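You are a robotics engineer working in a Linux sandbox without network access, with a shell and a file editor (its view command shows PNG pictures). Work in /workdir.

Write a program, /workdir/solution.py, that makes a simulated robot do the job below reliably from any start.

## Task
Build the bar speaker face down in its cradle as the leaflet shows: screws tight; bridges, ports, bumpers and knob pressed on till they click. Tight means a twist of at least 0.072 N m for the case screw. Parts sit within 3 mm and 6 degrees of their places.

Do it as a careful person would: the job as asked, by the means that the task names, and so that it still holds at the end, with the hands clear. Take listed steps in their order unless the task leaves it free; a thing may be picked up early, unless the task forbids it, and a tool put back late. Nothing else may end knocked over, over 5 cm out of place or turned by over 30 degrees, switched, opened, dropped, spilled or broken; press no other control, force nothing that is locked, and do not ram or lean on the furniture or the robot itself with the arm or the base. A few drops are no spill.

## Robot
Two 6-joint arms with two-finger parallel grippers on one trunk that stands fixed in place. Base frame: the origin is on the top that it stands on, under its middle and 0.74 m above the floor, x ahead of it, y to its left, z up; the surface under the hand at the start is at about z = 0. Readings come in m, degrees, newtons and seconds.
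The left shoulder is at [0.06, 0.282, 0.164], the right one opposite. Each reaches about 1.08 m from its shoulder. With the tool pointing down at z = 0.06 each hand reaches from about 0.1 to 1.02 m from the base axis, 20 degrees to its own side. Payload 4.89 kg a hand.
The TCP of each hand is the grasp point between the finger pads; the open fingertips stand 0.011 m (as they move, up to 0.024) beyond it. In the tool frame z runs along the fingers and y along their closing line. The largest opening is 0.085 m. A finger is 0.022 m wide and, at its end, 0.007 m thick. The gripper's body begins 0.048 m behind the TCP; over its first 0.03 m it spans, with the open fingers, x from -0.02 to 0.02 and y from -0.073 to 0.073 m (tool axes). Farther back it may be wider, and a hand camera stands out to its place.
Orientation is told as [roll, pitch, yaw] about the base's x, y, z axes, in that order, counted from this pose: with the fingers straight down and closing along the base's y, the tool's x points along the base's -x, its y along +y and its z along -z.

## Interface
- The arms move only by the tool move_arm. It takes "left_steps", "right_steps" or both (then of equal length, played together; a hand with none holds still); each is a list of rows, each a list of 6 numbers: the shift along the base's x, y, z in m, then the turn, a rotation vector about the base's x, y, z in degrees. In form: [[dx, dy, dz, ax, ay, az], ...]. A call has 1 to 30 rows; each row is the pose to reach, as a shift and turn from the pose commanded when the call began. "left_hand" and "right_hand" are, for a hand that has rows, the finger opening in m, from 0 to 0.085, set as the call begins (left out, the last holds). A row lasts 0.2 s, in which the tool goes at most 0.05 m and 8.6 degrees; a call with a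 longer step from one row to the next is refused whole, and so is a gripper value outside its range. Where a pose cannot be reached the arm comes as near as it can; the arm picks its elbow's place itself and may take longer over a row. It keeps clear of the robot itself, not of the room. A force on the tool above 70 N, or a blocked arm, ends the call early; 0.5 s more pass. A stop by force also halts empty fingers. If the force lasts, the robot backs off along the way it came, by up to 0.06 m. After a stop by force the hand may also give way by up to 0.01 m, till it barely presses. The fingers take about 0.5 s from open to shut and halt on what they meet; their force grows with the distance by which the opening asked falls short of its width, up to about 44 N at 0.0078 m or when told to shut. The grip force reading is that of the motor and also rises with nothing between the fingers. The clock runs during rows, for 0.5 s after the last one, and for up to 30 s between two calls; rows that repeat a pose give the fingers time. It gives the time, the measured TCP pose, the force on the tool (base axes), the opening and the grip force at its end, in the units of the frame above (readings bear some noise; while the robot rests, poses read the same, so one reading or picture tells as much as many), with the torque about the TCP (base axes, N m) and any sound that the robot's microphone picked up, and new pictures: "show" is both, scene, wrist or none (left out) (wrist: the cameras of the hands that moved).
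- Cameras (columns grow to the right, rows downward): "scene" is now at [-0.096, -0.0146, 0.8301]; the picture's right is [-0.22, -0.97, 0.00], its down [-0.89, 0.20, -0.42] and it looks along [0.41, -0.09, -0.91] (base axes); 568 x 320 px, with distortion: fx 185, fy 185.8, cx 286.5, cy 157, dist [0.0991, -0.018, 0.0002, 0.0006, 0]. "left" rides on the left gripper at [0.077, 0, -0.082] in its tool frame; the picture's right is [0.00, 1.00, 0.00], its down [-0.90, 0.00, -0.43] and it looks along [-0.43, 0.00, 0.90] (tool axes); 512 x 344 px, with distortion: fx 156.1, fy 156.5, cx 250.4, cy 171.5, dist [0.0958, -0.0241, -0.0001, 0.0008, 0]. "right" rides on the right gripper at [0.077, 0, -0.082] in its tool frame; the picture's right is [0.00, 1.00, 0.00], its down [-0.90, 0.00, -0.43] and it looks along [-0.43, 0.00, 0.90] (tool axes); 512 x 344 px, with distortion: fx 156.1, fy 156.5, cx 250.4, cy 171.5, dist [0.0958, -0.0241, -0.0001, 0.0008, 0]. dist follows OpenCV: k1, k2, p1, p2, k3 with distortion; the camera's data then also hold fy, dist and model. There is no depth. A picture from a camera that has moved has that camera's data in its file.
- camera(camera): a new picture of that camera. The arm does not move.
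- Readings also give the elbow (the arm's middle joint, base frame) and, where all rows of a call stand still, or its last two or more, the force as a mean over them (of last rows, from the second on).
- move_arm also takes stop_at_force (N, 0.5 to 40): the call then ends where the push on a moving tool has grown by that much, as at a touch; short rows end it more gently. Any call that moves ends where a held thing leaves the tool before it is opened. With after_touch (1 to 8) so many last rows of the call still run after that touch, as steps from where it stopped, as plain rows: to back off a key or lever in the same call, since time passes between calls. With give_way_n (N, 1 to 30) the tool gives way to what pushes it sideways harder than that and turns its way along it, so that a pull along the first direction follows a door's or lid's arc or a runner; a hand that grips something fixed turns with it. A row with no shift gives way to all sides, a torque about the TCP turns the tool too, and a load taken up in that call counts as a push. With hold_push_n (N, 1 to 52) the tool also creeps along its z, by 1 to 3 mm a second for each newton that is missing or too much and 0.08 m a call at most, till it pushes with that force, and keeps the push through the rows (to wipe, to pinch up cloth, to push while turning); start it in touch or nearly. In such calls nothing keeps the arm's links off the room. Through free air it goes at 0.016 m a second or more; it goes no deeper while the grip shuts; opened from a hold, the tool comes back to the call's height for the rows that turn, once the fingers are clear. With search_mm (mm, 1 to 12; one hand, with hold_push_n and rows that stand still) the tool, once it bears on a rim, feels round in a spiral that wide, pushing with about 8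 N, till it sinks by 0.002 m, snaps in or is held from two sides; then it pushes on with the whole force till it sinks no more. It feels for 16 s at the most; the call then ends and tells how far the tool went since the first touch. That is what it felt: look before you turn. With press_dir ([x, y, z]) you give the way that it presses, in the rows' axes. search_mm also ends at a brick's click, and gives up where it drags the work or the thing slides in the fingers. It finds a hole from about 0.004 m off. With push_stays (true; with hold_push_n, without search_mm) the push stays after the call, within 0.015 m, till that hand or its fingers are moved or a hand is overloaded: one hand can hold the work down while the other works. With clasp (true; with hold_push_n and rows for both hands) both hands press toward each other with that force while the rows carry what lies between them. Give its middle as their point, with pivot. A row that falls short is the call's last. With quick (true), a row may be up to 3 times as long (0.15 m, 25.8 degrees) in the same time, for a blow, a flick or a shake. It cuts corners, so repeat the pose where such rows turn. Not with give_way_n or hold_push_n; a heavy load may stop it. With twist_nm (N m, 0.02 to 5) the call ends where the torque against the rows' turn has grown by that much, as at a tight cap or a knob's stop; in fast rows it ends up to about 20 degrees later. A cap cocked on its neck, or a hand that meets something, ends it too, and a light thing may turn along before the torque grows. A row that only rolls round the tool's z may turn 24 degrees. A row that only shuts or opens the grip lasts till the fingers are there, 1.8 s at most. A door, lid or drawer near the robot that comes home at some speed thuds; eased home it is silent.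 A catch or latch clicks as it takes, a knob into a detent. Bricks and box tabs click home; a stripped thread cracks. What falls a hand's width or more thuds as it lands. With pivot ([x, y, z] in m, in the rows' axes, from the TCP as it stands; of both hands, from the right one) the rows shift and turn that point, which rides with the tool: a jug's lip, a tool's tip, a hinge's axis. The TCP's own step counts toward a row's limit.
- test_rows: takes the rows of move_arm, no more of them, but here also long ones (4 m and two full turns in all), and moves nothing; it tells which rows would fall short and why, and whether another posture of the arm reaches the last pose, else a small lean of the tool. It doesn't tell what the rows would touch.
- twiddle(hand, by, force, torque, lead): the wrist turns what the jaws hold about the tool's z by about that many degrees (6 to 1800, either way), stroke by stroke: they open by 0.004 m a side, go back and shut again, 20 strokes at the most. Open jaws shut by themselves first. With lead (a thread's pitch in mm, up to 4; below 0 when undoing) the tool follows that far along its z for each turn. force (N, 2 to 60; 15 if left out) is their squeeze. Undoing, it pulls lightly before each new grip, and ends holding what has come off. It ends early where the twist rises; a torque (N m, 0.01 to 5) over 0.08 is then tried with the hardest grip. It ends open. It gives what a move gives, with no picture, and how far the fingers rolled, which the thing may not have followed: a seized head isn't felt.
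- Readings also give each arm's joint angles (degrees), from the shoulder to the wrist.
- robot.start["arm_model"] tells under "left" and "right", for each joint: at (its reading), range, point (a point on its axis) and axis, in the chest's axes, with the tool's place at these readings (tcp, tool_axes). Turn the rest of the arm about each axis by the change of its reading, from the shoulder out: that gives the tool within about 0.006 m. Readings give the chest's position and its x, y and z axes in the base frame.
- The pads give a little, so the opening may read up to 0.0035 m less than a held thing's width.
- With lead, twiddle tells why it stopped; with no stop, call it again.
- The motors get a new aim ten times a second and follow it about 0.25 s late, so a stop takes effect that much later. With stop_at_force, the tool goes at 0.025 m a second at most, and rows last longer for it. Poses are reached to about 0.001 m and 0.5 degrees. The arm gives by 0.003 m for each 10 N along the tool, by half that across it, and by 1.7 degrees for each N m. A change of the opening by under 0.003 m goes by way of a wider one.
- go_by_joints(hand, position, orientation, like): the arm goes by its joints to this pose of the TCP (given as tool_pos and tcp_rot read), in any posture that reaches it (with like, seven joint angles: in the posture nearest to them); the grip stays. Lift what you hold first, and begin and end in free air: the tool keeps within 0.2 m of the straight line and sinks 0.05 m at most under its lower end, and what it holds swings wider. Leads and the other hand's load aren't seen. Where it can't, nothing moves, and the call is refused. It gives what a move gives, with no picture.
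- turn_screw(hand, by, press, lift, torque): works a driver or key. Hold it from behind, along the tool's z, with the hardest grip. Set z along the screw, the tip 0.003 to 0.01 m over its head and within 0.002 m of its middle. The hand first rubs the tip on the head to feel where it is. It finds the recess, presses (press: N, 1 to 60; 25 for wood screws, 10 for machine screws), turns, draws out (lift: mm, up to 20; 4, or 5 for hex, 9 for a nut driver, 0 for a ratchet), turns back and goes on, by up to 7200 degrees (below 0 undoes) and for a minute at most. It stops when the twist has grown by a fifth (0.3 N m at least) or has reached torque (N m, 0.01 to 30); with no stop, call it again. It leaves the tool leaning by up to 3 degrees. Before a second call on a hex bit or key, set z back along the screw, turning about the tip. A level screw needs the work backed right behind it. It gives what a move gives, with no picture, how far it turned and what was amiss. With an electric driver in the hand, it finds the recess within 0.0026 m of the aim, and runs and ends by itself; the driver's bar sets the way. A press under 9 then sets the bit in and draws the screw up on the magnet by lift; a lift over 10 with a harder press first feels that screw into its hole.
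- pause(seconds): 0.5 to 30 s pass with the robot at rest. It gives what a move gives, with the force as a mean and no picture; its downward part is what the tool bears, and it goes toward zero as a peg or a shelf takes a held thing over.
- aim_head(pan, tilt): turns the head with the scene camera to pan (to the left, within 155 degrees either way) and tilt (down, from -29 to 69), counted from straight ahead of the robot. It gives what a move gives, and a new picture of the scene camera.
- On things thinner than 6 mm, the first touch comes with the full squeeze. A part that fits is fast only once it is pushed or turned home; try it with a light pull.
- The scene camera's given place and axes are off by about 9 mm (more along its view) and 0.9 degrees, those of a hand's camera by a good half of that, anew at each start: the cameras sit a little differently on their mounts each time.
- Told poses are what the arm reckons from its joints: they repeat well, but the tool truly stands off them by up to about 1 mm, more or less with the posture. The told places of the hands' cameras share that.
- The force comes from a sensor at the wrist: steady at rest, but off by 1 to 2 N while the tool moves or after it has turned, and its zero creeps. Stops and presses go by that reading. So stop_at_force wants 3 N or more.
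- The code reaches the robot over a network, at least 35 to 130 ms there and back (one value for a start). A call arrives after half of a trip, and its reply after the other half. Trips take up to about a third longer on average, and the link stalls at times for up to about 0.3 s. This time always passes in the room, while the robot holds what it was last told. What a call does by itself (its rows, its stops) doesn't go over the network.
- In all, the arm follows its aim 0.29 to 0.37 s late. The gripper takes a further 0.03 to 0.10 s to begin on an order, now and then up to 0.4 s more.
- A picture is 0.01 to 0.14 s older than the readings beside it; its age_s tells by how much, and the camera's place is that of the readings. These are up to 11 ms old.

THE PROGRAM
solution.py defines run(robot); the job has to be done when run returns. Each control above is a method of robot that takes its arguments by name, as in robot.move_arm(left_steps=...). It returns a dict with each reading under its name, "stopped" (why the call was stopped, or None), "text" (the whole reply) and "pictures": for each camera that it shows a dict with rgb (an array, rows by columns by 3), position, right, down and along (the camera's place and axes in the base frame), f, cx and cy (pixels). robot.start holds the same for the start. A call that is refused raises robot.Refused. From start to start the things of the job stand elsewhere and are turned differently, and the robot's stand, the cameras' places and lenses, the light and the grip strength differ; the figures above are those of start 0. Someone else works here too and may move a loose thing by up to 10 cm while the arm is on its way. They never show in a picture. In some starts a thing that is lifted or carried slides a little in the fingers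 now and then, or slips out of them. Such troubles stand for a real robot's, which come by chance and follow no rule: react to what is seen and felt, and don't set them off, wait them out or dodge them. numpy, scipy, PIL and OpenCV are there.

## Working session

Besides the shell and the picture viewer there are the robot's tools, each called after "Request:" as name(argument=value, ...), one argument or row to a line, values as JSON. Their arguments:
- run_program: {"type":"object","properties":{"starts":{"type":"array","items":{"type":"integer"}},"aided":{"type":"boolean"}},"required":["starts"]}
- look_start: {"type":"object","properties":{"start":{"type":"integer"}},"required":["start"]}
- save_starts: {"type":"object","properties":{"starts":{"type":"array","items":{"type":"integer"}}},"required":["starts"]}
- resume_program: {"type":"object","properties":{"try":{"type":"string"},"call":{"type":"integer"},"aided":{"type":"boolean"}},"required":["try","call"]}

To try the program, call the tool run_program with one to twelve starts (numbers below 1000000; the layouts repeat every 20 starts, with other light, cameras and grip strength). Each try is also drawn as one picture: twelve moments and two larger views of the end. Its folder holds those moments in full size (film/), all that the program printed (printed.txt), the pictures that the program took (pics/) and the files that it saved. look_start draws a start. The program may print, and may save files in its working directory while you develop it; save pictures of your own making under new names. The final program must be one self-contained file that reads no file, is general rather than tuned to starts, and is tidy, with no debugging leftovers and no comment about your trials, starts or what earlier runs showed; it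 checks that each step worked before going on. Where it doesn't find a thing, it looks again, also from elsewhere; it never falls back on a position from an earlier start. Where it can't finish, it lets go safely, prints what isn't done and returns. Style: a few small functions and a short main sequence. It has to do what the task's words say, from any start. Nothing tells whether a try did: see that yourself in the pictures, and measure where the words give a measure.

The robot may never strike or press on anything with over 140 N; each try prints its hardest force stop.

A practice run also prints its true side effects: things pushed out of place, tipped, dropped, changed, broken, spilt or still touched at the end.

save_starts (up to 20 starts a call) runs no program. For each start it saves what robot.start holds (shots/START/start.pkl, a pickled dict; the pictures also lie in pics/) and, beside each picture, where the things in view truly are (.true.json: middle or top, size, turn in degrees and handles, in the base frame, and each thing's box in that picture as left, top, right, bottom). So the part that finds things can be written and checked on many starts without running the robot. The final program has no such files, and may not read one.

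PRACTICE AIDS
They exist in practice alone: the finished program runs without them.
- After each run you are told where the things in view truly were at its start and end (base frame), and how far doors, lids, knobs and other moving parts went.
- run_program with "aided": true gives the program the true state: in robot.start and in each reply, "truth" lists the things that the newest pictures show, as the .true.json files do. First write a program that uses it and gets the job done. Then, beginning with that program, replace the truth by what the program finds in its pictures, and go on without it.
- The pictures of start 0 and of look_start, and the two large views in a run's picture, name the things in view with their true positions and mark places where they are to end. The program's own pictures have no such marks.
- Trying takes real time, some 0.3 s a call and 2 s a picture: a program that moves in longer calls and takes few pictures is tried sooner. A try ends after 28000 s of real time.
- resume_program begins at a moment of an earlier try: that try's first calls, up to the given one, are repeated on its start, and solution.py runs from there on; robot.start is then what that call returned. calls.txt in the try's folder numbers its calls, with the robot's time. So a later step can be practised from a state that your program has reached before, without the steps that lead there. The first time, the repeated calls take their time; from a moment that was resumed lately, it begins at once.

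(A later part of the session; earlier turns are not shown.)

```bash
cd /workdir && cat src/30_view.py src/35_find.py
```

```text
# ---------------------------------------------------------------- pictures

def fingertip(gap):
    """How far the fingertips stand beyond the TCP."""
    return np.interp(gap, [0, 20, 40, 55, 70, 85], [24.3, 24.3, 22.9, 20.6, 16.8, 11.0])


def gripper_solids(gap):
    tip = -fingertip(gap)
    solids = [Solid(0, 0, tip + 58, 100, 40, 120 + gap * 0.3)]
    for side in (-1, 1):
        solids += [Solid(0, side * (gap / 2 + 4), tip, tip + 17, 22, 8),
                   Solid(0, side * (gap / 2 + 6.5), tip + 17, tip + 38, 22, 13),
                   Solid(0, side * (gap / 2 + 12), tip + 38, tip + 58, 30, 32)]
    return solids


def sample(image, pixels):
    pixels = np.asarray(pixels, np.float32)
    flat = pixels.reshape(len(pixels), -1, 2)
    values = cv2.remap(image, flat, None, cv2.INTER_CUBIC, borderMode=cv2.BORDER_REPLICATE)
    return values.reshape(pixels.shape[:-1] + image.shape[2:])


class View:
    """A picture of a hand camera, with where that camera and its hand were."""

    def __init__(self, picture, mount, hand, gap):
        self.rgb = np.asarray(picture["rgb"], np.float32)
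        self.focus = np.array([picture["f"], picture["fy"]])
        self.centre = np.array([picture["cx"], picture["cy"]])
        self.distortion = np.array(picture["dist"], float)
        self.pose, self.hand, self.gap = hand @ mount, hand, gap

    @property
    def eye(self):
        return self.pose[:3, 3]

    def project(self, points):
        local = (points - self.eye) @ self.pose[:3, :3]
        depth = np.maximum(local[..., 2], 1e-3)
        x, y = local[..., 0] / depth, local[..., 1] / depth
        k1, k2, p1, p2, k3 = self.distortion
        r = np.minimum(x * x + y * y, 3.5)
        gain = 1 + r * (k1 + r * (k2 + r * k3)) + 2 * np.clip(p1 * y + p2 * x, -0.1, 0.1)
        return np.clip(np.stack([x * gain + p2 * r, y * gain + p1 * r], -1) * self.focus + self.centre, -3e3, 3e3)

    def on_level(self, pixels, z):
        """Where the rays of these pixels meet the height z."""
        flat = cv2.undistortPointsIter((np.reshape(pixels, (-1, 1, 2)) - self.centre) / self.focus, np.eye(3),
                                       self.distortion, None, None, (cv2.TERM_CRITERIA_COUNT, 20, 0))[:, 0]
        rays = np.c_[flat, np.ones(len(flat))] @ self.pose[:3, :3].T
        return self.eye + rays * (z - self.eye[2]) / np.minimum(rays[:, 2:], -0.01)

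    @cached_property
    def clear(self):
        """The part of the picture that is off its rim and not covered by the gripper."""
        rows, columns = np.indices(self.rgb.shape[:2])
        mask = np.uint8(np.hypot(columns - self.centre[0], rows - self.centre[1]) < 1.62 * self.focus[0])
        for solid in gripper_solids(self.gap):
            pixels = self.project(apply(self.hand, skeleton([solid])))
            cv2.fillConvexPoly(mask, cv2.convexHull(np.int32(pixels.round())), 0)
        return cv2.erode(mask, np.ones((5, 5)), borderValue=0) > 0

    @cached_property
    def mat_colour(self):
        r, g, b = np.moveaxis(self.rgb[::4, ::4], -1, 0)
        green = self.rgb[::4, ::4][(g > 1.08 * r) & (g > 1.03 * b) & (g > 50)]
        return np.median(green, 0) if len(green) else np.full(3, 128.0)

    @cached_property
    def tones(self):
        """How green, how warm and how light each pixel is, with the mat as the measure."""
        r, g, b = np.moveaxis(cv2.GaussianBlur(self.rgb, (0, 0), 0.9) / self.mat_colour * (135, 165, 140), -1, 0)
        total = r + g + b
        return np.float32([(2 * g - r - b) / (total + 45), (r - b) / (total + 45), total / 440])

    @cached_property
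    def colours(self):
        green, warm, light = self.tones
        return np.select([~self.clear, warm < -0.22, (warm > 0.25) & (abs(green + 0.11) < 0.08), warm > 0.09,
                          light < 0.26, green > 0.18, green < 0.07],
                         [HIDDEN, BLUE, ORANGE, WOOD, DARK, GREEN, GREY], MAT).astype(np.uint8)

    def under(self, image, points):
        """What an image of the picture's size holds at these points."""
        columns, rows = np.clip(self.project(points).round(), 0, np.array(image.shape[1::-1]) - 1).astype(int).T
        return image[rows.T, columns.T]

    def sees(self, points):
        return self.under(self.clear, points)

    def across(self, points, outward):
        """The pixels of edge points, and the directions across the edges in the picture."""
        pixels = self.project(points)
        along = self.project(points + 0.1 * unit(np.cross(self.eye - points, outward))) - pixels
        return pixels, unit(np.c_[-along[:, 1], along[:, 0]])

    def find_edges(self, points, outward, reach, shade=0.3):
        """The clearest edge within reach of each point: its pixel, its normal and its contrast."""
        pixels, normal = self.across(points, outward)
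        steps = np.arange(-reach - 2, reach + 2.1, 0.25)
        lines = pixels[:, None] + steps[:, None] * normal[:, None]
        sideways = (normal[:, ::-1] * (0.8, -0.8))[:, None]
        colours = sum(sample(self.rgb, lines + k * sideways) for k in (-1, 0, 1)) / 3
        mat = unit(self.mat_colour)
        colours = 2 * (colours - (1 - shade) * (colours @ mat)[..., None] * mat)
        slope = 4 * np.linalg.norm(gaussian_filter1d(colours, 2.4, axis=1, order=1), axis=2)[:, 7:-7]
        before, here, after = slope[:, :-2], slope[:, 1:-1], slope[:, 2:]
        peaks = here * ((here >= before) & (here >= after))
        best = np.arange(len(points)), np.argmax(peaks * (1 - 0.6 * (steps[8:-8] / reach) ** 2), 1)
        offset = steps[8:-8][best[1]] + np.clip((before - after)[best] / np.minimum(before - 2 * here + after, -1e-6)[best], -1, 1) / 8
        return pixels + offset[:, None] * normal, normal, peaks[best]


def exposed(kind, pose, points, view):
    """Which of these points of a thing the view shows."""
    eye = apply(inverse(pose), view.eye)
    return view.sees(apply(pose, points)) & ~pierced([grown(s, -0.3) for s in kind.body], points, eye)


def covered(things, points, eye, behind=False):
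    """Which points lie behind one of the things."""
    hidden = np.zeros(len(points), bool)
    for thing in things:
        back = inverse(thing.pose)
        hidden |= pierced([grown(s, 1) for s in thing.kind.body], apply(back, points), apply(back, eye), behind)
    return hidden


def seen_edges(kind, pose, view, others=()):
    """Points on the edges of a thing that the view shows, and their normals, in the thing's frame."""
    eye = apply(inverse(pose), view.eye)
    points, outward = silhouette(kind.outline, eye) if kind.outline else np.empty((2, 0, 3))
    if kind.marks:
        marks = np.vstack(kind.marks)
        marks = marks[exposed(kind, pose, marks[:, :3], view)]
        points, outward = np.vstack([points, marks[:, :3]]), np.vstack([outward, normals(marks, eye)])
    there = apply(pose, points)
    seen = view.sees(there) & ~pierced(kind.vague, points, eye, behind=True) & ~covered(others, there, view.eye)
    return points[seen], outward[seen]


Fit = namedtuple("Fit", "pose values support count")


def fit(kind, place, spread, views, reaches=(5, 3, 1.5), others=()):
    """Lays a thing on the edges in the views. place(values) gives its pose; the values start at 0 +- spread."""
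    values, spread = np.zeros(len(spread)), np.array(spread, float)
    for reach in reaches:
        pose, matches = place(values), []
        for view in views:
            points, outward = seen_edges(kind, pose, view, others)
            if len(points):
                matches.append((view, points, *view.find_edges(apply(pose, points), outward @ pose[:3, :3].T, reach, kind.shade)))
        if not matches:
            return Fit(pose, values, 0.0, 0)

        def misses(trial):
            there = place(trial)
            return np.concatenate([np.sum((view.project(apply(there, points)) - pixels) * normal, 1)
                                   for view, points, pixels, normal, _ in matches])

        contrast = np.concatenate([match[-1] for match in matches])
        trust = contrast ** 2 / (contrast ** 2 + 6 ** 2)
        miss, change = misses(values), np.zeros(len(values))
        slopes = np.array([(misses(values + 0.01 * step) - miss) / 0.01 for step in np.eye(len(values))]).T
        for scale in np.geomspace(reach, reach / 5, 8):
            weighted = slopes.T * trust / (1 + ((miss + slopes @ change) / scale) ** 2)
            change = -np.linalg.solve(weighted @ slopes + np.diag(0.3 / spread ** 2), weighted @ miss + 0.3 * values / spread ** 2)
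        values = values + change
    support = np.mean((abs(miss + slopes @ change) < 0.7) * np.clip(contrast / 3 - 0.7, 0, 1))
    return Fit(place(values), values, support, len(miss))


def fit_level(kind, pose, views, reaches=(5, 3, 1.5), others=()):
    """Fits a thing that stands at a known height."""
    return fit(kind, lambda v: frame(v[0], v[1]) @ turned(pose, v[2]), [5, 5, 5], views, reaches, others)


# ---------------------------------------------------------------- finding things

CELL_SIZE = 4.0
BENCH = np.stack(np.meshgrid(np.arange(-80, 900, CELL_SIZE), np.arange(-900, 900, CELL_SIZE), [0.0], indexing="ij"), -1)[:, :, 0]

Sighting = namedtuple("Sighting", "score kind pose")


def cell_of(pose):
    return tuple(np.clip((pose[:2, 3] - BENCH[0, 0, :2]) // CELL_SIZE, 0, np.array(BENCH.shape[:2]) - 1).astype(int))


def spot_contrast(kind, pose, views):
    """How clearly the spots show that tell this kind, or this end of it, from another."""
    contrasts = []
    for view in views:
        spot, plain = (points[exposed(kind, pose, points, view)] for points in kind.spots)
        if len(spot) > 5 and len(plain) > 5:
            spot, plain = (sample(view.rgb, view.project(apply(pose, points))).mean(0) for points in (spot, plain))
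            if GREEN in kind.colours:
                contrasts.append(2 * (spot[1] / spot.sum() - plain[1] / plain.sum()))
            else:
                contrasts.append(np.linalg.norm(3 * (spot - plain) - 2 * np.mean(spot - plain)) / np.linalg.norm(spot + plain))
    return np.mean(contrasts) if contrasts else 0.0


def best_sighting(guesses, views, reaches=(5, 3, 1.5)):
    """Of the guessed kinds and poses, the one that fits best."""
    best = Sighting(0.0, None, None)
    for kind, pose in guesses:
        found = fit_level(kind, pose, views, reaches)
        bonus = np.clip(5 * spot_contrast(kind, found.pose, views) - 0.4, -0.3, 0.3) if kind.spots else 0
        if found.support > 0.3 and found.support + bonus > best.score:
            best = Sighting(found.support + bonus, kind, found.pose)
    return best


def area_and_middle(pixels):
    moments = cv2.moments(cv2.convexHull(np.float32(pixels)))
    return moments["m00"], np.array([moments["m10"], moments["m01"]]) / max(moments["m00"], 1e-6)


def blobs(view):
    """The pixels of each patch that stands free on the mat."""
    wood = cv2.dilate(cv2.erode(np.uint8(view.colours == WOOD), np.ones((13, 13))), np.ones((17, 17))) > 0
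    mask = cv2.morphologyEx(np.uint8((view.colours != MAT) & ~wood), cv2.MORPH_CLOSE, np.ones((3, 3)))
    count, labels, sizes, _ = cv2.connectedComponentsWithStats(cv2.morphologyEx(mask, cv2.MORPH_OPEN, np.ones((3, 3))))
    for label in range(1, count):
        if 25 < sizes[label, cv2.CC_STAT_AREA] < 9000:
            blob = labels == label
            around = view.colours[(cv2.dilate(np.uint8(blob), np.ones((5, 5))) > 0) & ~blob]
            if np.mean(around == MAT) > 0.6:
                yield np.argwhere(blob)[:, ::-1]


def guesses_for(blob, view):
    """The kinds and poses that would give a patch of this colour and size."""
    area, middle = area_and_middle(blob)
    _, size, yaw = cv2.minAreaRect(np.float32(view.on_level(blob, 4)[:, :2]))
    yaw += 90 * (size[1] > size[0])
    place = view.on_level(middle, 8)[0]
    for kind in SMALL_PARTS:
        if np.isin(view.colours[blob[:, 1], blob[:, 0]], kind.colours).mean() > (0.15 if kind is BOARD else 0.35):
            for turn in range(0, 360, 30) if kind.period == 360 else [0]:
                pose = frame(*place[:2], yaw=yaw + turn)
                expected, expected_middle = area_and_middle(view.project(apply(pose, skeleton(kind.body[:3]))))
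                if (0.3 if kind is BOARD else 0.5) < area / expected < 1.7:
                    yield kind, frame(*place - view.on_level(expected_middle, 8)[0]) @ pose


def distinct(sightings):
    """The best of the sightings at each place."""
    things = []
    for _, kind, pose in sorted(sightings, key=lambda s: -s.score):
        if all(apart(t.pose, pose) > 16 and gap_to([t], apply(pose, (0, 0, 1))) > 3 for t in things):
            things.append(Thing(kind, pose))
    return things


def find_small_parts(views, others):
    sightings = []
    for view in views:
        for blob in blobs(view):
            score, kind, pose = best_sighting(guesses_for(blob, view), [view])
            if score > 0.35 and gap_to(others, apply(pose, (0, 0, 1))) > 3:
                sightings.append(best_sighting([(kind, pose)], nearest_views(views, pose, 3), (3, 1.5)))
    return distinct(s for s in sightings if s.score > 0.4)


def screw_evidence(place, view, others):
    """How much less green than the mat around it the head of a screw at this place looks."""
    head = np.r_[place, 19]
    around = dots([ring(*head, 22)])
    around = around[unit(around - head)[:, :2] @ unit(view.eye[:2] - place) < 0.8]
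    around = around[view.sees(around) & ~covered(others, around, view.eye, behind=True)]
    if len(around) < 14 or np.linalg.norm(head - view.eye) > 420 or covered(others, head[None], view.eye, behind=True)[0]:
        return None
    green = view.tones[0]
    return np.percentile(view.under(green, around), 10) - view.under(green, dots([ring(*head, 3)])).min()


def find_screws(views, others):
    """The standing screws, the clearest first."""
    sightings = []
    for view in views:
        green = cv2.GaussianBlur(view.tones[0], (0, 0), 1)
        dip = cv2.morphologyEx(green, cv2.MORPH_CLOSE, np.ones((15, 15))) - green
        on_mat = cv2.blur(np.float32(view.colours == MAT), (21, 21)) > 0.5
        for pixel in np.argwhere((dip > 0.025) & (green == cv2.erode(green, np.ones((5, 5)))) & on_mat & view.clear):
            place = view.on_level(pixel[::-1], 19)[0, :2]
            near = [t for t in others if gap_to([t], np.r_[place, 10]) < 80]
            if (screw_evidence(place, view, near) or 0) > 0.02:
                evidence = [e for e in (screw_evidence(place, v, near) for v in views) if e is not None]
                if np.median(evidence) > 0.015:
                    sightings.append(Sighting(np.sum(evidence) / (len(evidence) + 1), SCREW, frame(*place)))
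    return distinct(sightings)


def chart(views, colours, z=0.0):
    """For each cell of the bench, how many views show one of these colours there, and how many show the cell."""
    seen = np.array([view.under(view.colours, BENCH + (0, 0, z)) for view in views])
    return np.isin(seen, colours).sum(0), (seen != HIDDEN).sum(0)


def find_rectangles(share, length, width, count=3):
    """Where a rectangle best covers the high cells of a chart, with low cells around it."""
    reach = int(length / 2 / CELL_SIZE) + 8
    offsets = np.moveaxis(np.mgrid[-reach:reach + 1, -reach:reach + 1, :1], 0, -1)[:, :, 0] * CELL_SIZE
    yaws, scores = range(-90, 90, 4), []
    for yaw in yaws:
        outside = distance([Solid(0, 0, -99, 99, length, width)], apply(frame(yaw=-yaw), offsets))
        inner, rim = outside < 0, abs(outside - 6) < 6
        scores.append(cv2.filter2D(np.float32(share), -1, inner / inner.sum() - 0.7 * rim / rim.sum(),
                                   borderType=cv2.BORDER_CONSTANT))
    best, turn = np.max(scores, 0), np.argmax(scores, 0)
    for _ in range(count):
        cell = np.unravel_index(np.argmax(best), best.shape)
        yield frame(*BENCH[cell], yaw=yaws[turn[cell]])
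        best[np.linalg.norm(BENCH - BENCH[cell], axis=-1) < 100] = -9


def find_cradle(views):
    wood, seen = chart(views, [WOOD], 11)
    return next(find_rectangles((2 * wood - seen) / np.maximum(seen, 1), 379, 124))


def find_halves(views, kinds, on_mat):
    """The front housing and the rear shell, where they lie on the mat."""
    grey, seen = chart(views, [DARK, GREY], 14)
    places = list(find_rectangles(np.where(on_mat, (2 * grey - seen) / np.maximum(seen, 1), -1), 340, 90))
    for kind in kinds:
        best = max((best_sighting([(kind, pose), (kind, turned(pose, 180))], nearest_views(views, pose), (9, 6, 3, 1.5))
                    for pose in places), key=lambda s: s.score)
        if best.score > 0.6:
            yield Thing(kind, best.pose)


def find_leaflet(views, on_mat):
    """By its foot, a grey strip in every view."""
    grey, seen = chart(views, [GREY])
    feet = find_rectangles(np.where(on_mat, (2 * grey - seen) / np.maximum(seen, 1), 0), 420, 193, 1)
    poses = [turned(pose, 180 * (pose[0, 1] < 0)) @ frame(y=shift) for pose in feet for shift in (-30, -15, 0, 15)]
    best = best_sighting([(LEAFLET, pose) for pose in poses], views, (9, 6, 3, 1.5))
    return Thing(LEAFLET, best.pose) if best.kind else None


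def nearest_views(views, pose, count=5):
    views = [view for view in views if view.sees(pose[:3, 3])]
    return sorted(views, key=lambda view: np.linalg.norm(view.eye - pose[:3, 3]))[:count]
```

```bash
cd /workdir && cat src/40_arm.py src/50_bench.py src/60_worker.py
```

```text
# ---------------------------------------------------------------- arms
# The hand's frame has its origin at the TCP, z up the fingers, y along their closing line and the camera at -x.

TRAVEL = 125.0          # height of the TCP at which hand and load clear all but the leaflet
HIGH = 330.0            # and at which they clear that too
CAMERA = frame(-77, 0, 82, 154.5, 0, 90)
WRIST = np.array([0.0, 0.0, 242.0])
SHOULDER_OFFSET = 134.0
NEAREST, FARTHEST = 258.0, 880.0    # of the wrist from the arm's own axis
TWIST_LIMIT = 165.0


def hand_solids(gap):
    wrist = [Solid(0, 0, z, z + 36, 84 if z < 180 else 120) for z in range(80, 290, 35)]
    return gripper_solids(gap) + [Solid(-65, 0, 66, 115, 70, 46)] + wrist


HAND_POINTS = skeleton(hand_solids(70))[::2]
WRIST_POINTS = skeleton([Solid(0, 0, -55, 55, 110, 250)])


class Arm:
    """One arm with its gripper and camera; both arms share one dict of the newest readings."""

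    def __init__(self, robot, side, readings):
        self.robot, self.side, self.readings = robot, side, readings
        self.sign = 1 if side == "left" else -1
        self.axis = np.array([60.0, self.sign * 420.0])
        self.hub, self.parked = frame(*self.around(350, 0), 200), frame(*self.around(330, 100), 250, yaw=self.sign * 100)
        self.mount, self.offset = CAMERA, np.zeros(3)
        self.clicks = 0

    def read(self, name):
        return np.array(self.readings[f"{self.side}_{name}"], float)

    @property
    def pose(self):
        return frame(*self.read("tool_pos") * 1000 + self.offset, *self.read("tcp_rot"))

    @property
    def gap(self):
        return float(self.read("finger_gap")) * 1000

    def around(self, radius, bearing):
        """A place seen from the arm's own axis; the bearing counts from straight ahead outward."""
        return self.axis + radius * np.array([np.cos(np.radians(bearing)), self.sign * np.sin(np.radians(bearing))])

    def span(self, pose):
        return apply(pose, WRIST)[:2] - self.axis

    def heading(self, pose):
        x, y = self.span(pose)
        return np.degrees(np.arctan2(y, x) + self.sign * np.arcsin(min(1, SHOULDER_OFFSET / np.hypot(x, y))))

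    def twist(self, pose):
        """About how far the last joint is turned at this pose."""
        return wrap(angles(pose)[2] - self.heading(pose))

    def in_range(self, pose):
        return NEAREST <= np.linalg.norm(self.span(pose)) <= FARTHEST and abs(self.twist(pose)) < TWIST_LIMIT - 10

    def bulk(self, pose):
        """Points on the hand and on the joints of the wrist."""
        joints = frame(*apply(pose, WRIST), yaw=self.heading(pose)) @ frame(-120, self.sign * SHOULDER_OFFSET / 2)
        return np.vstack([apply(pose, HAND_POINTS), apply(joints, WRIST_POINTS)])

    def shoulder(self, pose):
        return Thing(SHOULDER, frame(*self.axis, yaw=self.heading(pose) - self.sign * 90))

    def rows(self, poses):
        now = self.pose
        turns = Rotation.from_matrix([p[:3, :3] @ now[:3, :3].T for p in poses]).as_rotvec(degrees=True)
        for before, turn in zip(turns, turns[1:]):
            if np.linalg.norm(turn - before) > 180:
                turn -= 360 * unit(turn)
        return np.c_[[(p[:3, 3] - now[:3, 3]) / 1000 for p in poses], turns].tolist()

    def play(self, poses, gap=None, **options):
        """One call of move_arm through these poses."""
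        if gap is not None:
            options[f"{self.side}_hand"] = float(np.clip(gap, 0, 85)) / 1000
        reply = self.robot.move_arm(**{f"{self.side}_steps": self.rows(poses)}, **options)
        self.readings.update(reply)
        self.clicks += len(re.findall("snap|click", "".join(re.findall("heard:.*", reply["text"]))))
        return reply

    def way(self, start, end, step=44.0):
        """Poses from start to end that keep off the arm's own axis and within the last joint's range."""
        a, b = (np.r_[p[:3, 3], angles(p)[:2], self.heading(p) + self.twist(p)] for p in (start, end))
        nearest = min(NEAREST + 15, *(np.linalg.norm(self.span(p)) for p in (start, end)))
        turn = np.hypot(np.linalg.norm(b[3:5] - a[3:5]), abs(b[5] - a[5]) + abs(b[3] - a[3]))
        count = int(max(np.linalg.norm(b[:3] - a[:3]) / step, turn / 8.0)) + 1
        while True:
            poses = [frame(*values) for values in np.linspace(a, b, count + 1)]
            for pose in poses:
                span = self.span(pose)
                pose[:2, 3] += unit(span) * max(0, nearest - np.linalg.norm(span))
            if np.linalg.norm(np.diff([p[:3, 3] for p in poses], axis=0), axis=1).max() < 48:
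                return poses[1:]
            count += 1

    def can_follow(self, poses):
        poses = poses[::-(len(poses) // 30 + 1)][::-1]
        return "fall short" not in self.robot.test_rows(**{f"{self.side}_steps": self.rows(poses)})["text"]

    def follow(self, poses, gap=None, rest=0):
        poses = poses + poses[-1:] * rest
        for first in range(0, len(poses), 30):
            reply = self.play(poses[first:first + 30], gap)
            if reply["stopped"] or "out of reach" in reply["text"]:
                raise Trouble(f"the {self.side} arm stopped: {reply['stopped'] or 'out of reach'}")

    def move(self, pose, gap=None, step=44.0, rest=0):
        self.follow(self.way(self.pose, pose, step), gap, rest)

    def touch(self, pose, step=2.0, force=4):
        """Feels its way to the pose; tells whether it met something."""
        return bool(self.play(self.way(self.pose, pose, step), stop_at_force=force)["stopped"])

    def grip(self, gap):
        self.play([self.pose] * 2, gap)

    def press(self, force, **options):
        """Pushes down where the hand stands; tells what was felt and heard."""
        return self.play([self.pose] * 4, hold_push_n=force, press_dir=[0, 0, -1], **options)["text"]

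    def look(self):
        picture = self.robot.camera(camera=self.side)["pictures"][self.side]
        return View(picture, self.mount, self.pose, self.gap)


def camera_at(x, y, z, yaw, pitch=0.0):
    """The hand's pose that puts its camera at this place."""
    return frame(x, y, z, 0, pitch, yaw) @ frame(*-CAMERA[:3, 3])


# ---------------------------------------------------------------- the bench

class Bench:
    """What is known of the bench and of the things on it."""

    def __init__(self):
        self.built, self.loose, self.tall = [], [], []
        self.wall = np.inf
        self.on_mat = None
        self.bare = np.zeros(BENCH.shape[:2], bool)

    def find_bounds(self, views):
        """The mat, the wall behind it and the leaflet on it."""
        bare, seen = chart(views, [MAT])
        mat = BENCH[cv2.morphologyEx(np.uint8(2 * bare > seen), cv2.MORPH_OPEN, np.ones((7, 7))) > 0]
        on_mat = np.all((BENCH >= mat.min(0)) & (BENCH <= mat.max(0)), -1)
        leaflet = find_leaflet(views, on_mat)
        if not leaflet:
            raise Trouble("the leaflet was not found")
        self.tall, self.wall = [leaflet], mat[:, 0].max()
        self.on_mat = on_mat & (gap_to(self.tall, BENCH + (0, 0, 1)) > 0)

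    def take_in(self, views):
        """Notes the loose parts that the views show."""
        self.bare |= chart(views, [MAT])[0] > 0
        wanted = [kind for kind in (HOUSING, SHELL) if all(t.kind is not kind for t in self.built + self.loose)]
        if wanted:
            self.loose += find_halves(views, wanted, self.on_mat)
        large = self.tall + self.built + [t for t in self.loose if t.kind in (HOUSING, SHELL)]
        self.note(find_small_parts(views, large))
        self.note(find_screws(views, large + [t for t in self.loose if t.kind in SMALL_PARTS]))

    def note(self, found):
        found = [t for t in found if self.on_mat[cell_of(t.pose)]]
        self.loose = found + [t for t in self.loose if all(apart(t.pose, new.pose) > 16 for new in found)]

    def obstacles(self, pose):
        """Points on all that stands near this place, known or not."""
        things = self.built + self.loose
        unknown = BENCH[self.on_mat & ~self.bare & (np.linalg.norm(BENCH - pose[:3, 3], axis=-1) < 120)]
        unknown = unknown[gap_to(things, unknown + (0, 0, 1)) > 16]
        points = np.vstack([apply(t.pose, t.kind.points) for t in things] + [unknown + (0, 0, z) for z in (10, 30)])
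        return points[np.linalg.norm(points - pose[:3, 3], axis=1) < 160]

    def room(self, points):
        """How far these points keep off the wall and the leaflet."""
        return min(self.wall - points[:, 0].max(), gap_to(self.tall, points).min())

    def free_places(self, near):
        """Places with bare mat all around, the roomy and near ones first."""
        free = self.on_mat & self.bare & (gap_to(self.loose + self.built[:1], BENCH + (0, 0, 1)) > 0)
        room = cv2.distanceTransform(np.uint8(free), cv2.DIST_L2, 5)[::6, ::6] * CELL_SIZE
        places, room = BENCH[::6, ::6][room > 40], room[room > 40]
        return places[np.argsort(np.linalg.norm(places - near, axis=1) - 8 * np.minimum(room, 65))]


# ---------------------------------------------------------------- getting about

# Where the camera goes to look over the bench: distance and bearing from the arm's axis, height and pitch.
FIRST_SURVEY = [(300, -85, 260, 20), (290, -38, 260, 20), (290, 10, 260, 20), (290, 58, 260, 20),
                (400, 25, 280, 0), (370, -5, 280, -5), (410, -32, 280, 0)]
CLOSER_SURVEY = [(400, -75, 220, 5), (220, -105, 220, 30), (220, -60, 220, 30), (220, -15, 220, 30), (220, 35, 220, 30),
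                 (340, 40, 220, 10), (470, 15, 230, 5), (540, 0, 240, 5), (540, -16, 240, 5), (560, -30, 240, 5),
                 (400, -15, 220, 10), (480, -50, 230, 5)]


class Worker:
    """The robot at the bench: one arm works while the other is parked."""

    def __init__(self, robot):
        readings = dict(robot.start)
        self.arms = [Arm(robot, side, readings) for side in ("right", "left")]
        self.arm = None
        self.load = None        # what the hand holds, with its pose in the hand's frame
        self.bench = Bench()

    def has_room(self, arm, pose, load=None):
        if load:
            points = apply(pose @ load.pose, load.kind.points)
            trunk = [Thing(MAST, frame())] + [a.shoulder(pose if a is arm else a.parked) for a in self.arms]
            if min(self.bench.room(points), gap_to(trunk, points).min()) < 8:
                return False
        return self.bench.room(arm.bulk(pose)) > 10

    def routes(self, arm, start, goal, load):
        """The ways with room to the goal: straight, by way of the cradle, or high over everything."""
        cradle = [t.pose for t in self.bench.built[:1]]
        for height, places in ((TRAVEL, []), (TRAVEL, cradle), (HIGH, []), (HIGH, [arm.hub])):
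            ends = [at_height(p, max(p[2, 3], height)) for p in (start, goal)]
            stops = [start, ends[0], *(frame(*place[:2, 3], p[2, 3], *angles(p)) for place in places for p in ends), ends[1], goal]
            route = [pose for a, b in zip(stops, stops[1:]) for pose in arm.way(a, b)]
            if all(pose[2, 3] < TRAVEL - 1 or self.has_room(arm, pose, load) for pose in route):
                yield route

    def travel(self, goal, gap=None, then=()):
        """Goes to the goal if it and the poses after it can be reached; tells whether it did."""
        arm = self.arm
        if all(arm.in_range(pose) and self.has_room(arm, pose, self.load) for pose in [goal, *then]):
            for route in self.routes(arm, arm.pose, goal, self.load):
                if arm.can_follow(route + list(then)):
                    arm.follow(route, gap, rest=1)
                    return True
        return False

    def use(self, arm):
        if arm is not self.arm:
            if self.arm:
                if not self.travel(self.arm.hub):
                    raise Trouble(f"the {self.arm.side} arm finds no way back")
                self.arm.move(self.arm.parked)
            self.arm = arm
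            if arm:
                arm.move(arm.hub)

    def look_from(self, poses):
        return [self.arm.look() for pose in poses if self.travel(pose, 85)]

    def survey(self, stations):
        arm = self.arm
        return self.look_from(camera_at(*arm.around(radius, bearing), z, arm.sign * bearing, pitch)
                              for radius, bearing, z, pitch in stations)

    def calibrate(self):
        """Finds the cradle, and how the camera really sits on the hand by looking at the cradle from all sides."""
        arm = self.arm
        views = self.look_from([camera_at(280, 0, 330, 0, 15)])
        cradle = find_cradle(views)
        x, y = cradle[:2, 3]
        ahead = self.look_from([camera_at(x - 10, y, 250, 0, -20)])
        near = x, y + arm.sign * 127
        heading = arm.heading(frame(*near))
        yaws = heading + np.clip(np.sort(wrap(np.arange(45, 360, 90) - heading)), -150, 150)
        views += self.look_from([frame(x, y - arm.sign * 100, TRAVEL, yaw=-arm.sign * 90)] + [frame(*near, 150, yaw=a) for a in yaws])
        for yaw in yaws[::-1]:
            arm.move(frame(*near, 75, yaw=yaw), rest=1)
            views.append(arm.look())

        def place(values):
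            arm.mount = CAMERA @ frame(*values[:6])
            for view in views + ahead:
                view.pose = view.hand @ arm.mount
            return cradle @ frame(*values[6:8], yaw=values[8])

        found = fit(CRADLE, place, [6, 6, 6, 0.6, 0.6, 0.6, 10, 10, 2], views, (16, 12, 8, 5, 3, 1.5, 1.5))
        log("calibrated", arm.side, found.values, found.support)
        if found.support < 0.6:
            raise Trouble("the cradle was not found")
        self.bench.built = self.bench.built or [Thing(CRADLE, turned(found.pose, 180 * (found.pose[0, 1] < 0)))]
        arm.offset = (self.bench.built[0].pose - found.pose)[:3, 3]
        return views[:1] + ahead

    def get_ready(self):
        for arm in self.arms:
            for pose in (at_height(arm.pose, HIGH), at_height(arm.hub, HIGH), arm.parked):
                arm.move(pose)
        views = []
        for arm in self.arms:
            self.use(arm)
            views += self.calibrate() + self.survey(FIRST_SURVEY)
        self.bench.find_bounds(views)
        self.bench.take_in(views)

    def look_around(self, pose):
        """Looks for what has left this place."""
        arm = self.arm
        x, y = pose[:2, 3] - arm.axis
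        bearing, radius = arm.sign * np.degrees(np.arctan2(y, x)), np.hypot(x, y)
        pitch = np.interp(radius, [200, 500], [30, 0])
        self.bench.take_in(self.survey([(max(220, 0.8 * radius), bearing + side * 10, 240, pitch) for side in (-1, 1)]) or [arm.look()])

    def find(self, kind):
        """A loose part of this kind; looks over the bench again if none is known."""
        arms = sorted(self.arms, key=lambda arm: arm is not self.arm)
        for stations, arm in [*itertools.product((CLOSER_SURVEY, FIRST_SURVEY), arms), (None, None)]:
            for thing in self.bench.loose:
                if thing.kind is kind:
                    return thing
            if stations:
                log("survey for", kind.name, arm.side)
                self.use(arm)
                self.bench.take_in(self.survey(stations))
        raise Trouble(f"no {kind.name} was found")
```

```bash
cd /workdir && cat src/70_handling.py dev/hook.py dev/e10.py
```

```text
# ---------------------------------------------------------------- picking up and setting down

SPARE, RELEASE = 14.0, 4.0      # how much wider than a part the fingers open to take it and to let it go

Hold = namedtuple("Hold", "cost arm grip turn lean")


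def hand_on(grip, lean):
    """The hand's pose in the part's frame; a leaning hand grips with the lower corners of its pads."""
    corner = np.sign(lean)
    return frame(grip.x, grip.y, grip.tip, yaw=grip.yaw) @ frame(2 * corner, pitch=lean) @ frame(-11 * corner, 0, fingertip(grip.width))


def crowding(pose, gap, obstacles):
    """A cost for coming close to other things."""
    clearance = distance(hand_solids(gap)[:8], apply(inverse(pose), obstacles)).min(initial=99)
    return 2 * max(0, 5 - clearance) + 50 * (clearance < 1)


def holds_for(worker, thing, targets):
    """The ways to grip a part so that it can be set on one of the targets."""
    kind, obstacles = thing.kind, worker.bench.obstacles(thing.pose)
    leans = [0] if kind in (HOUSING, SHELL) else [0, 20, 32, 45, -18]
    for arm, grip, lean in itertools.product(worker.arms, kind.grips, leans):
        hand, detour = hand_on(grip, lean), lean != 0 and kind is not SCREW
        if detour or any(arm.in_range(target @ hand) for target in targets):
            for turn in range(0, 360, kind.period or 15):
                pose = turned(thing.pose, turn) @ hand
                if arm.in_range(pose):
                    cost = 20 * detour + abs(lean) / 8 + abs(arm.twist(pose)) / 90 + np.linalg.norm(arm.span(pose)) / 150
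                    yield Hold(cost + crowding(pose, grip.width + SPARE, obstacles), arm, grip, turn, lean)


def approach(worker, thing, targets):
    """Brings a hand over the part; gives the hold that it is set for."""
    holds = list(holds_for(worker, thing, targets))
    while holds:
        hold = min(holds, key=lambda h: h.cost + 10 * (h.arm is not worker.arm))
        holds.remove(hold)
        hand = hand_on(hold.grip, hold.lean)
        pose, load = turned(thing.pose, hold.turn) @ hand, Thing(thing.kind, inverse(hand))
        if worker.has_room(hold.arm, pose) and worker.has_room(hold.arm, at_height(pose, TRAVEL), load):
            worker.use(hold.arm)
            if worker.travel(at_height(pose @ frame(z=70), TRAVEL), min(85, hold.grip.width + 50),
                             then=[raised(pose, 45), pose, at_height(pose, TRAVEL)]):
                thing.pose = turned(thing.pose, hold.turn)
                log("hold", thing.kind.name, thing.pose[:2, 3], hold.arm.side, "cost %.1f" % hold.cost, angles(pose))
                return hold
            holds = [h for h in holds if h[1:3] != hold[1:3] or h.lean != hold.lean or abs(wrap(h.turn - hold.turn)) > 20]
    raise Trouble(f"the {thing.kind.name} is out of reach")


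def still_there(worker, thing):
    """Looks at a part again and notes its exact place; forgets it if it has gone."""
    view = worker.arm.look()
    worker.bench.bare |= chart([view], [MAT])[0] > 0
    found = fit_level(thing.kind, thing.pose, [view])
    log("seen", thing.kind.name, found.values, "sup %.2f" % found.support, found.count)
    if found.support < 0.55 or apart(found.pose, thing.pose) > 7:
        worker.bench.loose.remove(thing)
        worker.look_around(thing.pose)
        raise Trouble(f"the {thing.kind.name} is not where it was")
    thing.pose = found.pose


def pick_up(worker, thing, targets):
    hold = approach(worker, thing, targets)
    arm, hand, width = worker.arm, hand_on(hold.grip, hold.lean), hold.grip.width
    still_there(worker, thing)
    arm.move(raised(thing.pose @ hand, 45), rest=1)
    still_there(worker, thing)
    arm.grip(width + SPARE)
    if arm.touch(raised(thing.pose @ hand, 6), 4.5) or arm.touch(thing.pose @ hand, 3):
        raise Trouble(f"the fingers met something on the way to the {thing.kind.name}")
    arm.grip(width - 9)
    log("gripped", arm.gap, (inverse(thing.pose @ hand) @ arm.pose)[:3, 3], angles(inverse(thing.pose @ hand) @ arm.pose))
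    if not max(0.6, width - 4.5) < arm.gap < width + 1.5:
        arm.grip(width + SPARE)
        raise Trouble(f"the {thing.kind.name} was missed")
    x, _, z = (inverse(arm.pose) @ thing.pose @ hand)[:3, 3]
    worker.load = Thing(thing.kind, frame(x, 0, z) @ inverse(hand))
    worker.bench.loose.remove(thing)
    worker.bench.bare |= gap_to([thing], BENCH + (0, 0, 1)) < 16
    log("in hand", in_hand(worker, arm.look(), hold))
    return hold


def in_hand(worker, view, hold):
    load, pads = worker.load, frame(z=5 - fingertip(hold.grip.width))
    found = fit(load.kind, lambda v: view.hand @ pads @ frame(v[0], v[1], v[2], 0, v[3], v[4]) @ inverse(pads) @ load.pose, [2, 1, 2, 4, 1], [view])
    return found.values, round(found.support, 2), found.count


def carry(worker, targets, hold):
    """Brings the load over the handiest of the targets; tells which."""
    arm, hand = worker.arm, inverse(worker.load.pose)
    obstacles = worker.bench.obstacles(targets[0])
    costs = [crowding(t @ hand, hold.grip.width + RELEASE, obstacles) + abs(arm.twist(t @ hand)) / 90 for t in targets]
    for index in np.argsort(costs):
        if worker.travel(raised(targets[index] @ hand, 42), then=[targets[index] @ hand]):
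            return index
    return None


def let_go(worker, hold):
    arm = worker.arm
    thing = Thing(worker.load.kind, arm.pose @ worker.load.pose)
    arm.grip(hold.grip.width + RELEASE)
    worker.load = None
    arm.move(raised(arm.pose, 45), step=25, rest=1)
    return thing


def set_aside(worker, hold):
    """Sets the load on a free place where an upright hand can grip it."""
    arm, cradle = worker.arm, worker.bench.built[0].pose
    for place in worker.bench.free_places(np.r_[arm.around(400, -30), 0]):
        targets = [frame(*place, yaw=yaw) for yaw in range(0, 360, 45)]
        if np.linalg.norm(place[:2] - arm.axis) > NEAREST + 40 and place[0] < cradle[0, 3] + 140:
            index = carry(worker, targets, hold)
            if index is not None:
                goal = targets[index] @ inverse(worker.load.pose)
                arm.touch(raised(goal, 5), 4.5)
                arm.touch(raised(goal, -4), 1.5)
                thing = let_go(worker, hold)
                log("set aside", thing.pose[:3, 3])
                worker.bench.loose.insert(0, Thing(thing.kind, frame(*thing.pose[:2, 3], yaw=angles(thing.pose)[2])))
                return
    raise Trouble("there is no free place on the mat")


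def fetch(worker, kind, targets):
    """Takes a part of this kind in a hold that suits its seat."""
    while True:
        hold = pick_up(worker, worker.find(kind), targets)
        if hold.lean == 0 or kind is SCREW:
            return hold
        set_aside(worker, hold)




# ======================= development only =======================
import pickle, builtins, time, traceback, sys
_T = dict(n=0, calls=0, t=0.0, truth=[], tag='')
def log(*a):
    with open('log.txt', 'a') as f: builtins.print('[%d %.0fs]' % (_T['calls'], _T['t']), *[round(float(x), 2) if isinstance(x, float) else x for x in a], file=f)
np.set_printoptions(precision=2, suppress=True, linewidth=200, legacy='1.25')
class Spy:
    def __init__(s, robot):
        s._r = robot; s.start = robot.start; s.Refused = robot.Refused
        s.last = dict(robot.start)
    def __getattr__(s, name):
        f = getattr(s._r, name)
        def call(**kw):
            r = f(**kw)
            _T['calls'] += 1; _T['t'] = r.get('t', _T['t'])
            if name == 'camera' and r.get('truth'): _T['truth'] = r['truth']
            if name == 'camera': _T['pic'] = r['pictures'][kw['camera']]
            side = 'left' if ('left_steps' in kw or kw.get('hand') == 'left' or kw.get('camera') == 'left') else 'right'
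            if name == 'pause': side = _T.get('side', side)
            _T['side'] = side
            o = 'left' if side == 'right' else 'right'
            txt = '|'.join(l for l in r['text'].split('\n') if not l.startswith((o + '_', 'chest', 'head', 't:', side + '_elbow', side + '_joint', side + ' joints', o + ' joints')))
            for a, b in [(side + '_', ''), ('tool_pos: ', ''), ('tcp_rot: ', ''), ('wrist_force: ', 'F'), ('moment: ', 'M'), ('finger_gap: ', 'gap'), ('grasp_force: ', 'G'), (', ', ','), ("the force on the tool changed by as much as was asked; the commanded pose now lies on the row's line,as far along as the tool got", 'TOUCH')]: txt = txt.replace(a, b)
            fr = sys._getframe(1); names = []
            while fr and len(names) < 5: names.append(fr.f_code.co_name); fr = fr.f_back
            names = [n for n in names if n not in ('play', 'follow', 'move', 'wrapped', '_look')][:2]
            with open('calls.log', 'a') as g:
                builtins.print(_T['calls'], '%.1f' % _T['t'], side[0], name.replace('move_arm', ''), '<'.join(names), {k.replace(side + '_', ''): (len(v) if k.endswith('steps') else (round(v, 4) if isinstance(v, float) else v)) for k, v in kw.items() if k != 'camera'} or '', txt, file=g)
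            return r
        return call
_look0 = Arm.look
def _look(self):
    v = _look0(self)
    v.name = 'v%04d' % _T['calls']
    d = dict(_T['pic']); d['png'] = cv2.imencode('.png', d.pop('rgb'))[1]
    pickle.dump(dict(picture=d, mount=self.mount, hand=v.hand, gap=v.gap, side=self.side, truth=_T['truth'], tag=_T['tag'] or sys._getframe(1).f_code.co_name), open(v.name + '.pkl', 'wb'))
    return v
Arm.look = _look

Seat = namedtuple("Seat", "kind host x y z entry")
STEPS = [Seat(HOUSING, CRADLE, 0, 0, 11.3, 24)] + [Seat(k, HOUSING, *xy, z, e) for k, z, e in ((MESH, 2.5, 13), (DRIVER, 8.5, 8), (BRIDGE, 33.5, 7)) for xy in DRIVER_PLACES] + [
    Seat(BOARD, HOUSING, 38, 0, 9, 6), Seat(CELL, HOUSING, -30, 0, 2.5, 9), Seat(SHELL, HOUSING, 0, 0, 23.4, 35)] + [
    Seat(SCREW, SHELL, *xy, 15.5, 7) for xy in SCREW_PLACES] + [Seat(BUMPER, SHELL, *xy, 22.3, 9) for xy in BUMPER_PLACES] + [
    Seat(PORT, SHELL, *xy, 8.3, 14) for xy in PORT_PLACES] + [Seat(KNOB, SHELL, *KNOB_PLACE, 24.3, 10)]

def install(worker, seat):
    host = next(t for t in worker.bench.built if t.kind is seat.host)
    places = [frame(seat.x, seat.y, seat.z, yaw=yaw) for yaw in range(0, 360, 45 if seat.kind is SCREW else seat.kind.period or 180)]
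    hold = fetch(worker, seat.kind, [host.pose @ p for p in places])
    arm = worker.arm
    place = places[carry(worker, [host.pose @ p for p in places], hold)]
    view = arm.look()
    log('at seat', arm.gap, in_hand(worker, view, hold))
    others = [Thing(seat.kind, view.hand @ worker.load.pose)] + [t for t in worker.bench.built if t is not host]
    if seat.kind not in (HOUSING, SHELL):
        found = fit_level(host.kind, host.pose, [view], others=others)
        log('host', found.values, float(found.support), found.count, found.pose[:2, 3], angles(arm.pose))
        host.pose = found.pose
    goal = host.pose @ place @ inverse(worker.load.pose)
    off = lambda: (arm.pose[:3, 3] - goal[:3, 3], arm.read('wrist_force'), arm.clicks)
    arm.touch(raised(goal, seat.entry + 3), 4.5)
    met = arm.touch(raised(goal, 0 if seat.kind is SCREW else -8)); log('touch', met, *off())
    arm.look()
    if seat.kind is not SCREW:
        arm.press(10); log('press', *off())
    if off()[0][2] > (seat.entry - 1 if seat.kind in (BRIDGE, BUMPER, PORT, KNOB) else 1.5):
        arm.press(12, search_mm=3); log('search', *off())
    let_go(worker, hold)
    worker.bench.built.append(Thing(seat.kind, host.pose @ place))
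    view = arm.look()
    found = fit(seat.kind, lambda v: host.pose @ place @ frame(z=v[0]), [5], [view], others=worker.bench.built[:-1])
    log('placed', found.values, float(found.support), found.count)
    if seat.kind in (BRIDGE, BUMPER, PORT, KNOB):
        goal = host.pose @ place @ frame(z=seat.kind.points[:, 2].max() + 24.3)
        arm.grip(0)
        arm.touch(raised(goal, seat.entry + 3), 4.5)
        arm.touch(raised(goal, -5)); log('top', *off())
        for f in (12, 18, 25, 35, 50):
            n = arm.clicks
            arm.press(f); log('press', f, *off())
        arm.move(raised(goal, 14)); arm.touch(raised(goal, -5)); log('top', *off())
        arm.move(raised(goal, 30)); arm.grip(60); arm.look()
    if seat.kind is SCREW:
        tighten(worker, host.pose @ frame(seat.x, seat.y, 22.3))

def tighten(worker, hole):
    spot = frame(*hole[:3, 3] + (0, 0, 24.3 + 1.2))
    for arm, (a, b) in itertools.product(sorted(worker.arms, key=lambda a: a is not worker.arm), [(152, -152), (152, -40), (40, -152), (96, -96)]):
        arc = [turned(spot, arm.heading(spot) + t) for t in np.linspace(a, b, int((a - b) / 23.5) + 2)]
        if arm.in_range(arc[0]):
            worker.use(arm)
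            if worker.travel(raised(arc[0], 20), 0, then=arc): break
    def height():
        arm.move(raised(arc[0], 14)); arm.grip(0); arm.touch(raised(arc[0], -2)); log('head height', arm.pose[2, 3] - spot[2, 3] + 1.2)
        arm.move(raised(arc[0], 12)); arm.grip(16); arm.look(); log('down', arm.touch(arc[0], 3))
    def mz(n=6):
        return np.mean([arm.robot.pause(seconds=0.5)[arm.side + '_moment'][2] for _ in range(n)])
    height()
    for i in range(9):
        arm.play(arc[:1] + arc, 4.3); r = arm.read('moment')[2], arm.read('wrist_force'), arm.read('grasp_force'), arm.gap
        if i in (3, 8):
            m = mz(); arm.grip(16); log('torque', round(float(m - mz()) * 1000))
        arm.play(arc[-1:] + arc[::-1], 16); log('stroke', i, *r)
        if i == 3: height()
    height()
    m0 = mz(); arm.grip(0)
    for k in (4, 8, 14, 22, 34, 50, 80, 120):
        arm.move(turned(arc[0], -k)); log('hard', k, round(float(mz(4) - m0) * 1000), arm.read('grasp_force'))
    arm.grip(16); log('open', round(float(mz() - m0) * 1000))
    r = arm.robot.twiddle(hand=arm.side, by=360, force=15, torque=0.1, lead=0.7); arm.readings.update(r); log(r['text'].split('\n')[-3:])

def run(robot):
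    import os
    start = int(os.getcwd().split('start')[-1])
    worker = Worker(Spy(robot))
    worker.get_ready()
    log([(t.kind.name, t.pose[:2, 3].round()) for t in worker.bench.loose])
    order = {0: [0, 1, 3, 5, 2, 4, 6, 7, 8, 9, 18], 1: [0, 7, 9, 10, 14, 16, 18]}[start % 2]
    for seat in [STEPS[i] for i in order]:
        for attempt in range(3):
            log('=====', seat.kind.name, attempt)
            try:
                install(worker, seat); break
            except Trouble as e:
                log('TROUBLE', e)
                if worker.load:
                    worker.load = None; worker.arm.look(); worker.arm.grip(85)
                worker.arm.move(at_height(worker.arm.pose, max(TRAVEL, worker.arm.pose[2, 3])))
    worker.use(None)
```

```bash
cd /workdir && ls runs | tail -40; cat tools/lg.sh tools/cl.sh; cat tools/d.py; cat tools/sv.py; cat tools/tr.py; ls tools v
```

```text
006_start40
007_start40
008_start0
008_start1
008_start12
008_start14
008_start19
008_start2
008_start3
008_start4
008_start5
008_start6
008_start7
008_start9
009_start12
009_start2
010_start0
010_start1
010_start22
010_start3
010_start4
010_start5
010_start6
010_start7
010_start8
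010_start9
011_start0
011_start1
011_start2
011_start3
011_start4
011_start5
011_start6
011_start7
012_start0
012_start1
012_start2
012_start5
012_start6
012_start7
#!/bin/bash
# lg.sh run start [from_call to_call] [grep -v pattern]
awk -v a=${3:-0} -v b=${4:-99999} '{n=substr($1,2)+0; if(n>=a&&n<=b)print}' /workdir/runs/$1_start$2/log.txt | grep -v "calibrated\|^\[.*\] \[(\|${5:-zzzz}" | sed 's/array//g; s/  */ /g; s/\[ /[/g; s/ \]/]/g; s/ ,/,/g; s/, / /g; s/(\[/[/g; s/\])/]/g' | cut -c1-220
#!/bin/bash
awk -v a=$3 -v b=$4 '{n=$1+0; if(n>=a&&n<=b)print}' /workdir/runs/$1_start$2/calls.log | grep -v " camera " | cut -c1-${5:-420}
"""offline helpers: load the library from src and saved views"""
import sys, glob, pickle, os, re, time
import numpy as np, cv2
np.set_printoptions(precision=2, suppress=True, linewidth=200)
def lib(pattern='[1-9]*'):
    for f in sorted(glob.glob('/workdir/src/%s.py' % pattern)):
        exec(compile(open(f).read(), f, 'exec'), globals())
log = lambda *a: None
lib()
def load(f, mount=None):
    d = pickle.load(open(f, 'rb')); p = dict(d['picture']); p['rgb'] = cv2.imdecode(p.pop('png'), 1)
    m = d['mount'] if mount is None else mount
    v = View(p, m if abs(m[0, 3]) > 30 else CAMERA @ m, d['hand'], d['gap'])
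    v.side, v.truth, v.tag, v.name, v.file = d['side'], d['truth'], d['tag'], os.path.basename(f)[:-4], f
    return v
def views(run, tag='', side=None):
    vs = [load(f) for f in sorted(glob.glob('/workdir/runs/%s/v*.pkl' % run))]
    return [v for v in vs if re.search(tag, v.tag) and side in (None, v.side)]
def mont(ims, cols, out, names=None, scale=1, gam=1):
    ims = [np.clip(i, 0, 255).astype(np.uint8) for i in ims]
    ims = [np.dstack([i]*3) if i.ndim == 2 else i for i in ims]
    if scale != 1: ims = [cv2.resize(i, None, fx=scale, fy=scale, interpolation=cv2.INTER_CUBIC if scale > 1 else cv2.INTER_AREA) for i in ims]
    H = max(i.shape[0] for i in ims); W = max(i.shape[1] for i in ims)
    ims = [np.pad((255*(i/255.)**gam).astype(np.uint8), ((0, H-i.shape[0]), (0, W-i.shape[1]), (0, 0))) for i in ims]
    if names is not None:
        for i, n in zip(ims, names): cv2.putText(i, str(n), (3, 12), 0, 0.4, (255, 255, 0), 1)
    while len(ims) % cols: ims.append(np.zeros_like(ims[0]))
    cv2.imwrite('/workdir/v/' + out + '.png', np.vstack([np.hstack(ims[i:i+cols]) for i in range(0, len(ims), cols)])[..., ::-1])
S8 = [0, 1, 2, 3, 4, 5, 6, 7, 9, 12, 14, 19]
def draw(v, items, scale=2, crop=None, others=(), gam=0.8):
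    """items: (shape, pose)"""
    im = cv2.resize((255*(np.clip(v.rgb, 0, 255)/255)**gam).astype(np.uint8), None, fx=scale, fy=scale, interpolation=cv2.INTER_CUBIC)
    for shape, pose in items:
        p, o = seen_edges(shape, pose, v, others)
        for u in (v.project(apply(pose, p)) + 0.5) * scale - 0.5:
            cv2.circle(im, tuple((u*16).round().astype(int)), 12, (255, 0, 0), -1, cv2.LINE_AA, 4)
    if crop is not None:
        c, r = crop; u = ((v.project(np.array(c, float))) * scale).round().astype(int); r = int(r * scale)
        u = np.clip(u, 0, [im.shape[1], im.shape[0]])
        im = np.pad(im, ((r, r), (r, r), (0, 0)))[u[1]:u[1]+2*r, u[0]:u[0]+2*r]
    return np.ascontiguousarray(im[::-1, ::-1])
S10 = [0, 1, 22, 3, 4, 5, 6, 7, 8, 9]
def cviews(s, tag='', side=None):
    cal = pickle.load(open('/workdir/dev/cal10.pkl', 'rb'))
    return [load(v.file, cal[s, v.side][0]) for v in views('010_start%d' % s, tag, side)]
def oldview(name, run='004_start0'):
    p = pickle.load(open('/workdir/runs/%s/%s.pkl' % (run, name), 'rb'))
    cal = pickle.load(open('/workdir/dev/cal10.pkl', 'rb'))
    v = View(p, cal[0, p['cam']][0], np.eye(4), 85)
    ref = views('010_start0', 'first', p['cam'])[0]
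    v.hand = v.told @ inverse(ref.told) @ ref.hand; v.name = name
    return v
def truths(s): return pickle.load(open('/workdir/runs/010_start%d/things.pk' % s, 'rb'))

def mock(run):
    """a Worker with the bench of that run's first survey"""
    class R: start = {}
    w = Worker(R); vs = views(run); n = int(re.search(r'\[(\d+) \d+s\] =====', open('/workdir/runs/%s/log.txt' % run).read()).group(1))
    vs = [v for v in vs if int(v.name[1:]) <= n]
    mounts = {v.side: inverse(v.hand) @ v.pose for v in vs}
    for v in vs: v.pose = v.hand @ mounts[v.side]
    c = fit_level(CRADLE, find_cradle(vs[:1]), vs[:10], (12, 8, 5, 3, 1.5)).pose
    w.bench.built = [Thing(CRADLE, turned(c, 180 * (c[0, 1] < 0)))]
    vs = [v for v in vs if v.eye[2] > 240]
    w.bench.find_bounds(vs); w.bench.take_in(vs); w.arm = w.arms[1]; w.views = vs
    return w
"""sv.py run start first last [cols scale]: montage of saved views"""
from d import *
run, s = sys.argv[1:3]
fs = sorted(glob.glob('/workdir/runs/%s_start%s/v*.pkl' % (run, s)))
if ',' in sys.argv[3]: fs = [f for f in fs if str(int(f[-8:-4])) in sys.argv[3].split(',')]
else: fs = [f for f in fs if int(sys.argv[3]) <= int(f[-8:-4]) <= int(sys.argv[4])]
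vs = [load(f) for f in fs]
mont([v.rgb for v in vs], int(sys.argv[5]) if len(sys.argv) > 5 else 3, 'a', [v.name + ' ' + v.tag for v in vs], float(sys.argv[6]) if len(sys.argv) > 6 else 1, 0.7)
"""tr.py run start name first last: how the truth of things changes over the saved views"""
from d import *
run, s, name = sys.argv[1:4]; a, b = (int(x) for x in sys.argv[4:6]); zmin = float(sys.argv[6]) if len(sys.argv) > 6 else -1
seen = set()
for f in sorted(glob.glob('/workdir/runs/%s_start%s/v*.pkl' % (run, s))):
    n = int(f[-8:-4])
    if a <= n <= b:
        d = pickle.load(open(f, 'rb'))
        for t in d['truth']:
            key = (t['name'], tuple(t['centre']), t['yaw'], t['tilt'], tuple(t['foot_top_z']))
            if re.search(name, t['name']) and key not in seen and t['centre'][2] > zmin:
                seen.add(key); print(n, d['tag'], t['name'], (np.array(t['centre']) * 1000).astype(int), t['yaw'], t['tilt'], t['foot_top_z'], 'in hand', apply(inverse(d['hand']), np.array(t['centre']) * 1000).round(1))
tools:
cl.sh
cv.py
d.py
ef.py
last.sh
lg.sh
log.sh
mont.py
sv.py
t1.py
t10.py
t11.py
t2.py
t3.py
t4.py
t5.py
t6.py
t7.py
t8.py
t9.py
tr.py

v:
a.png
b.png
```

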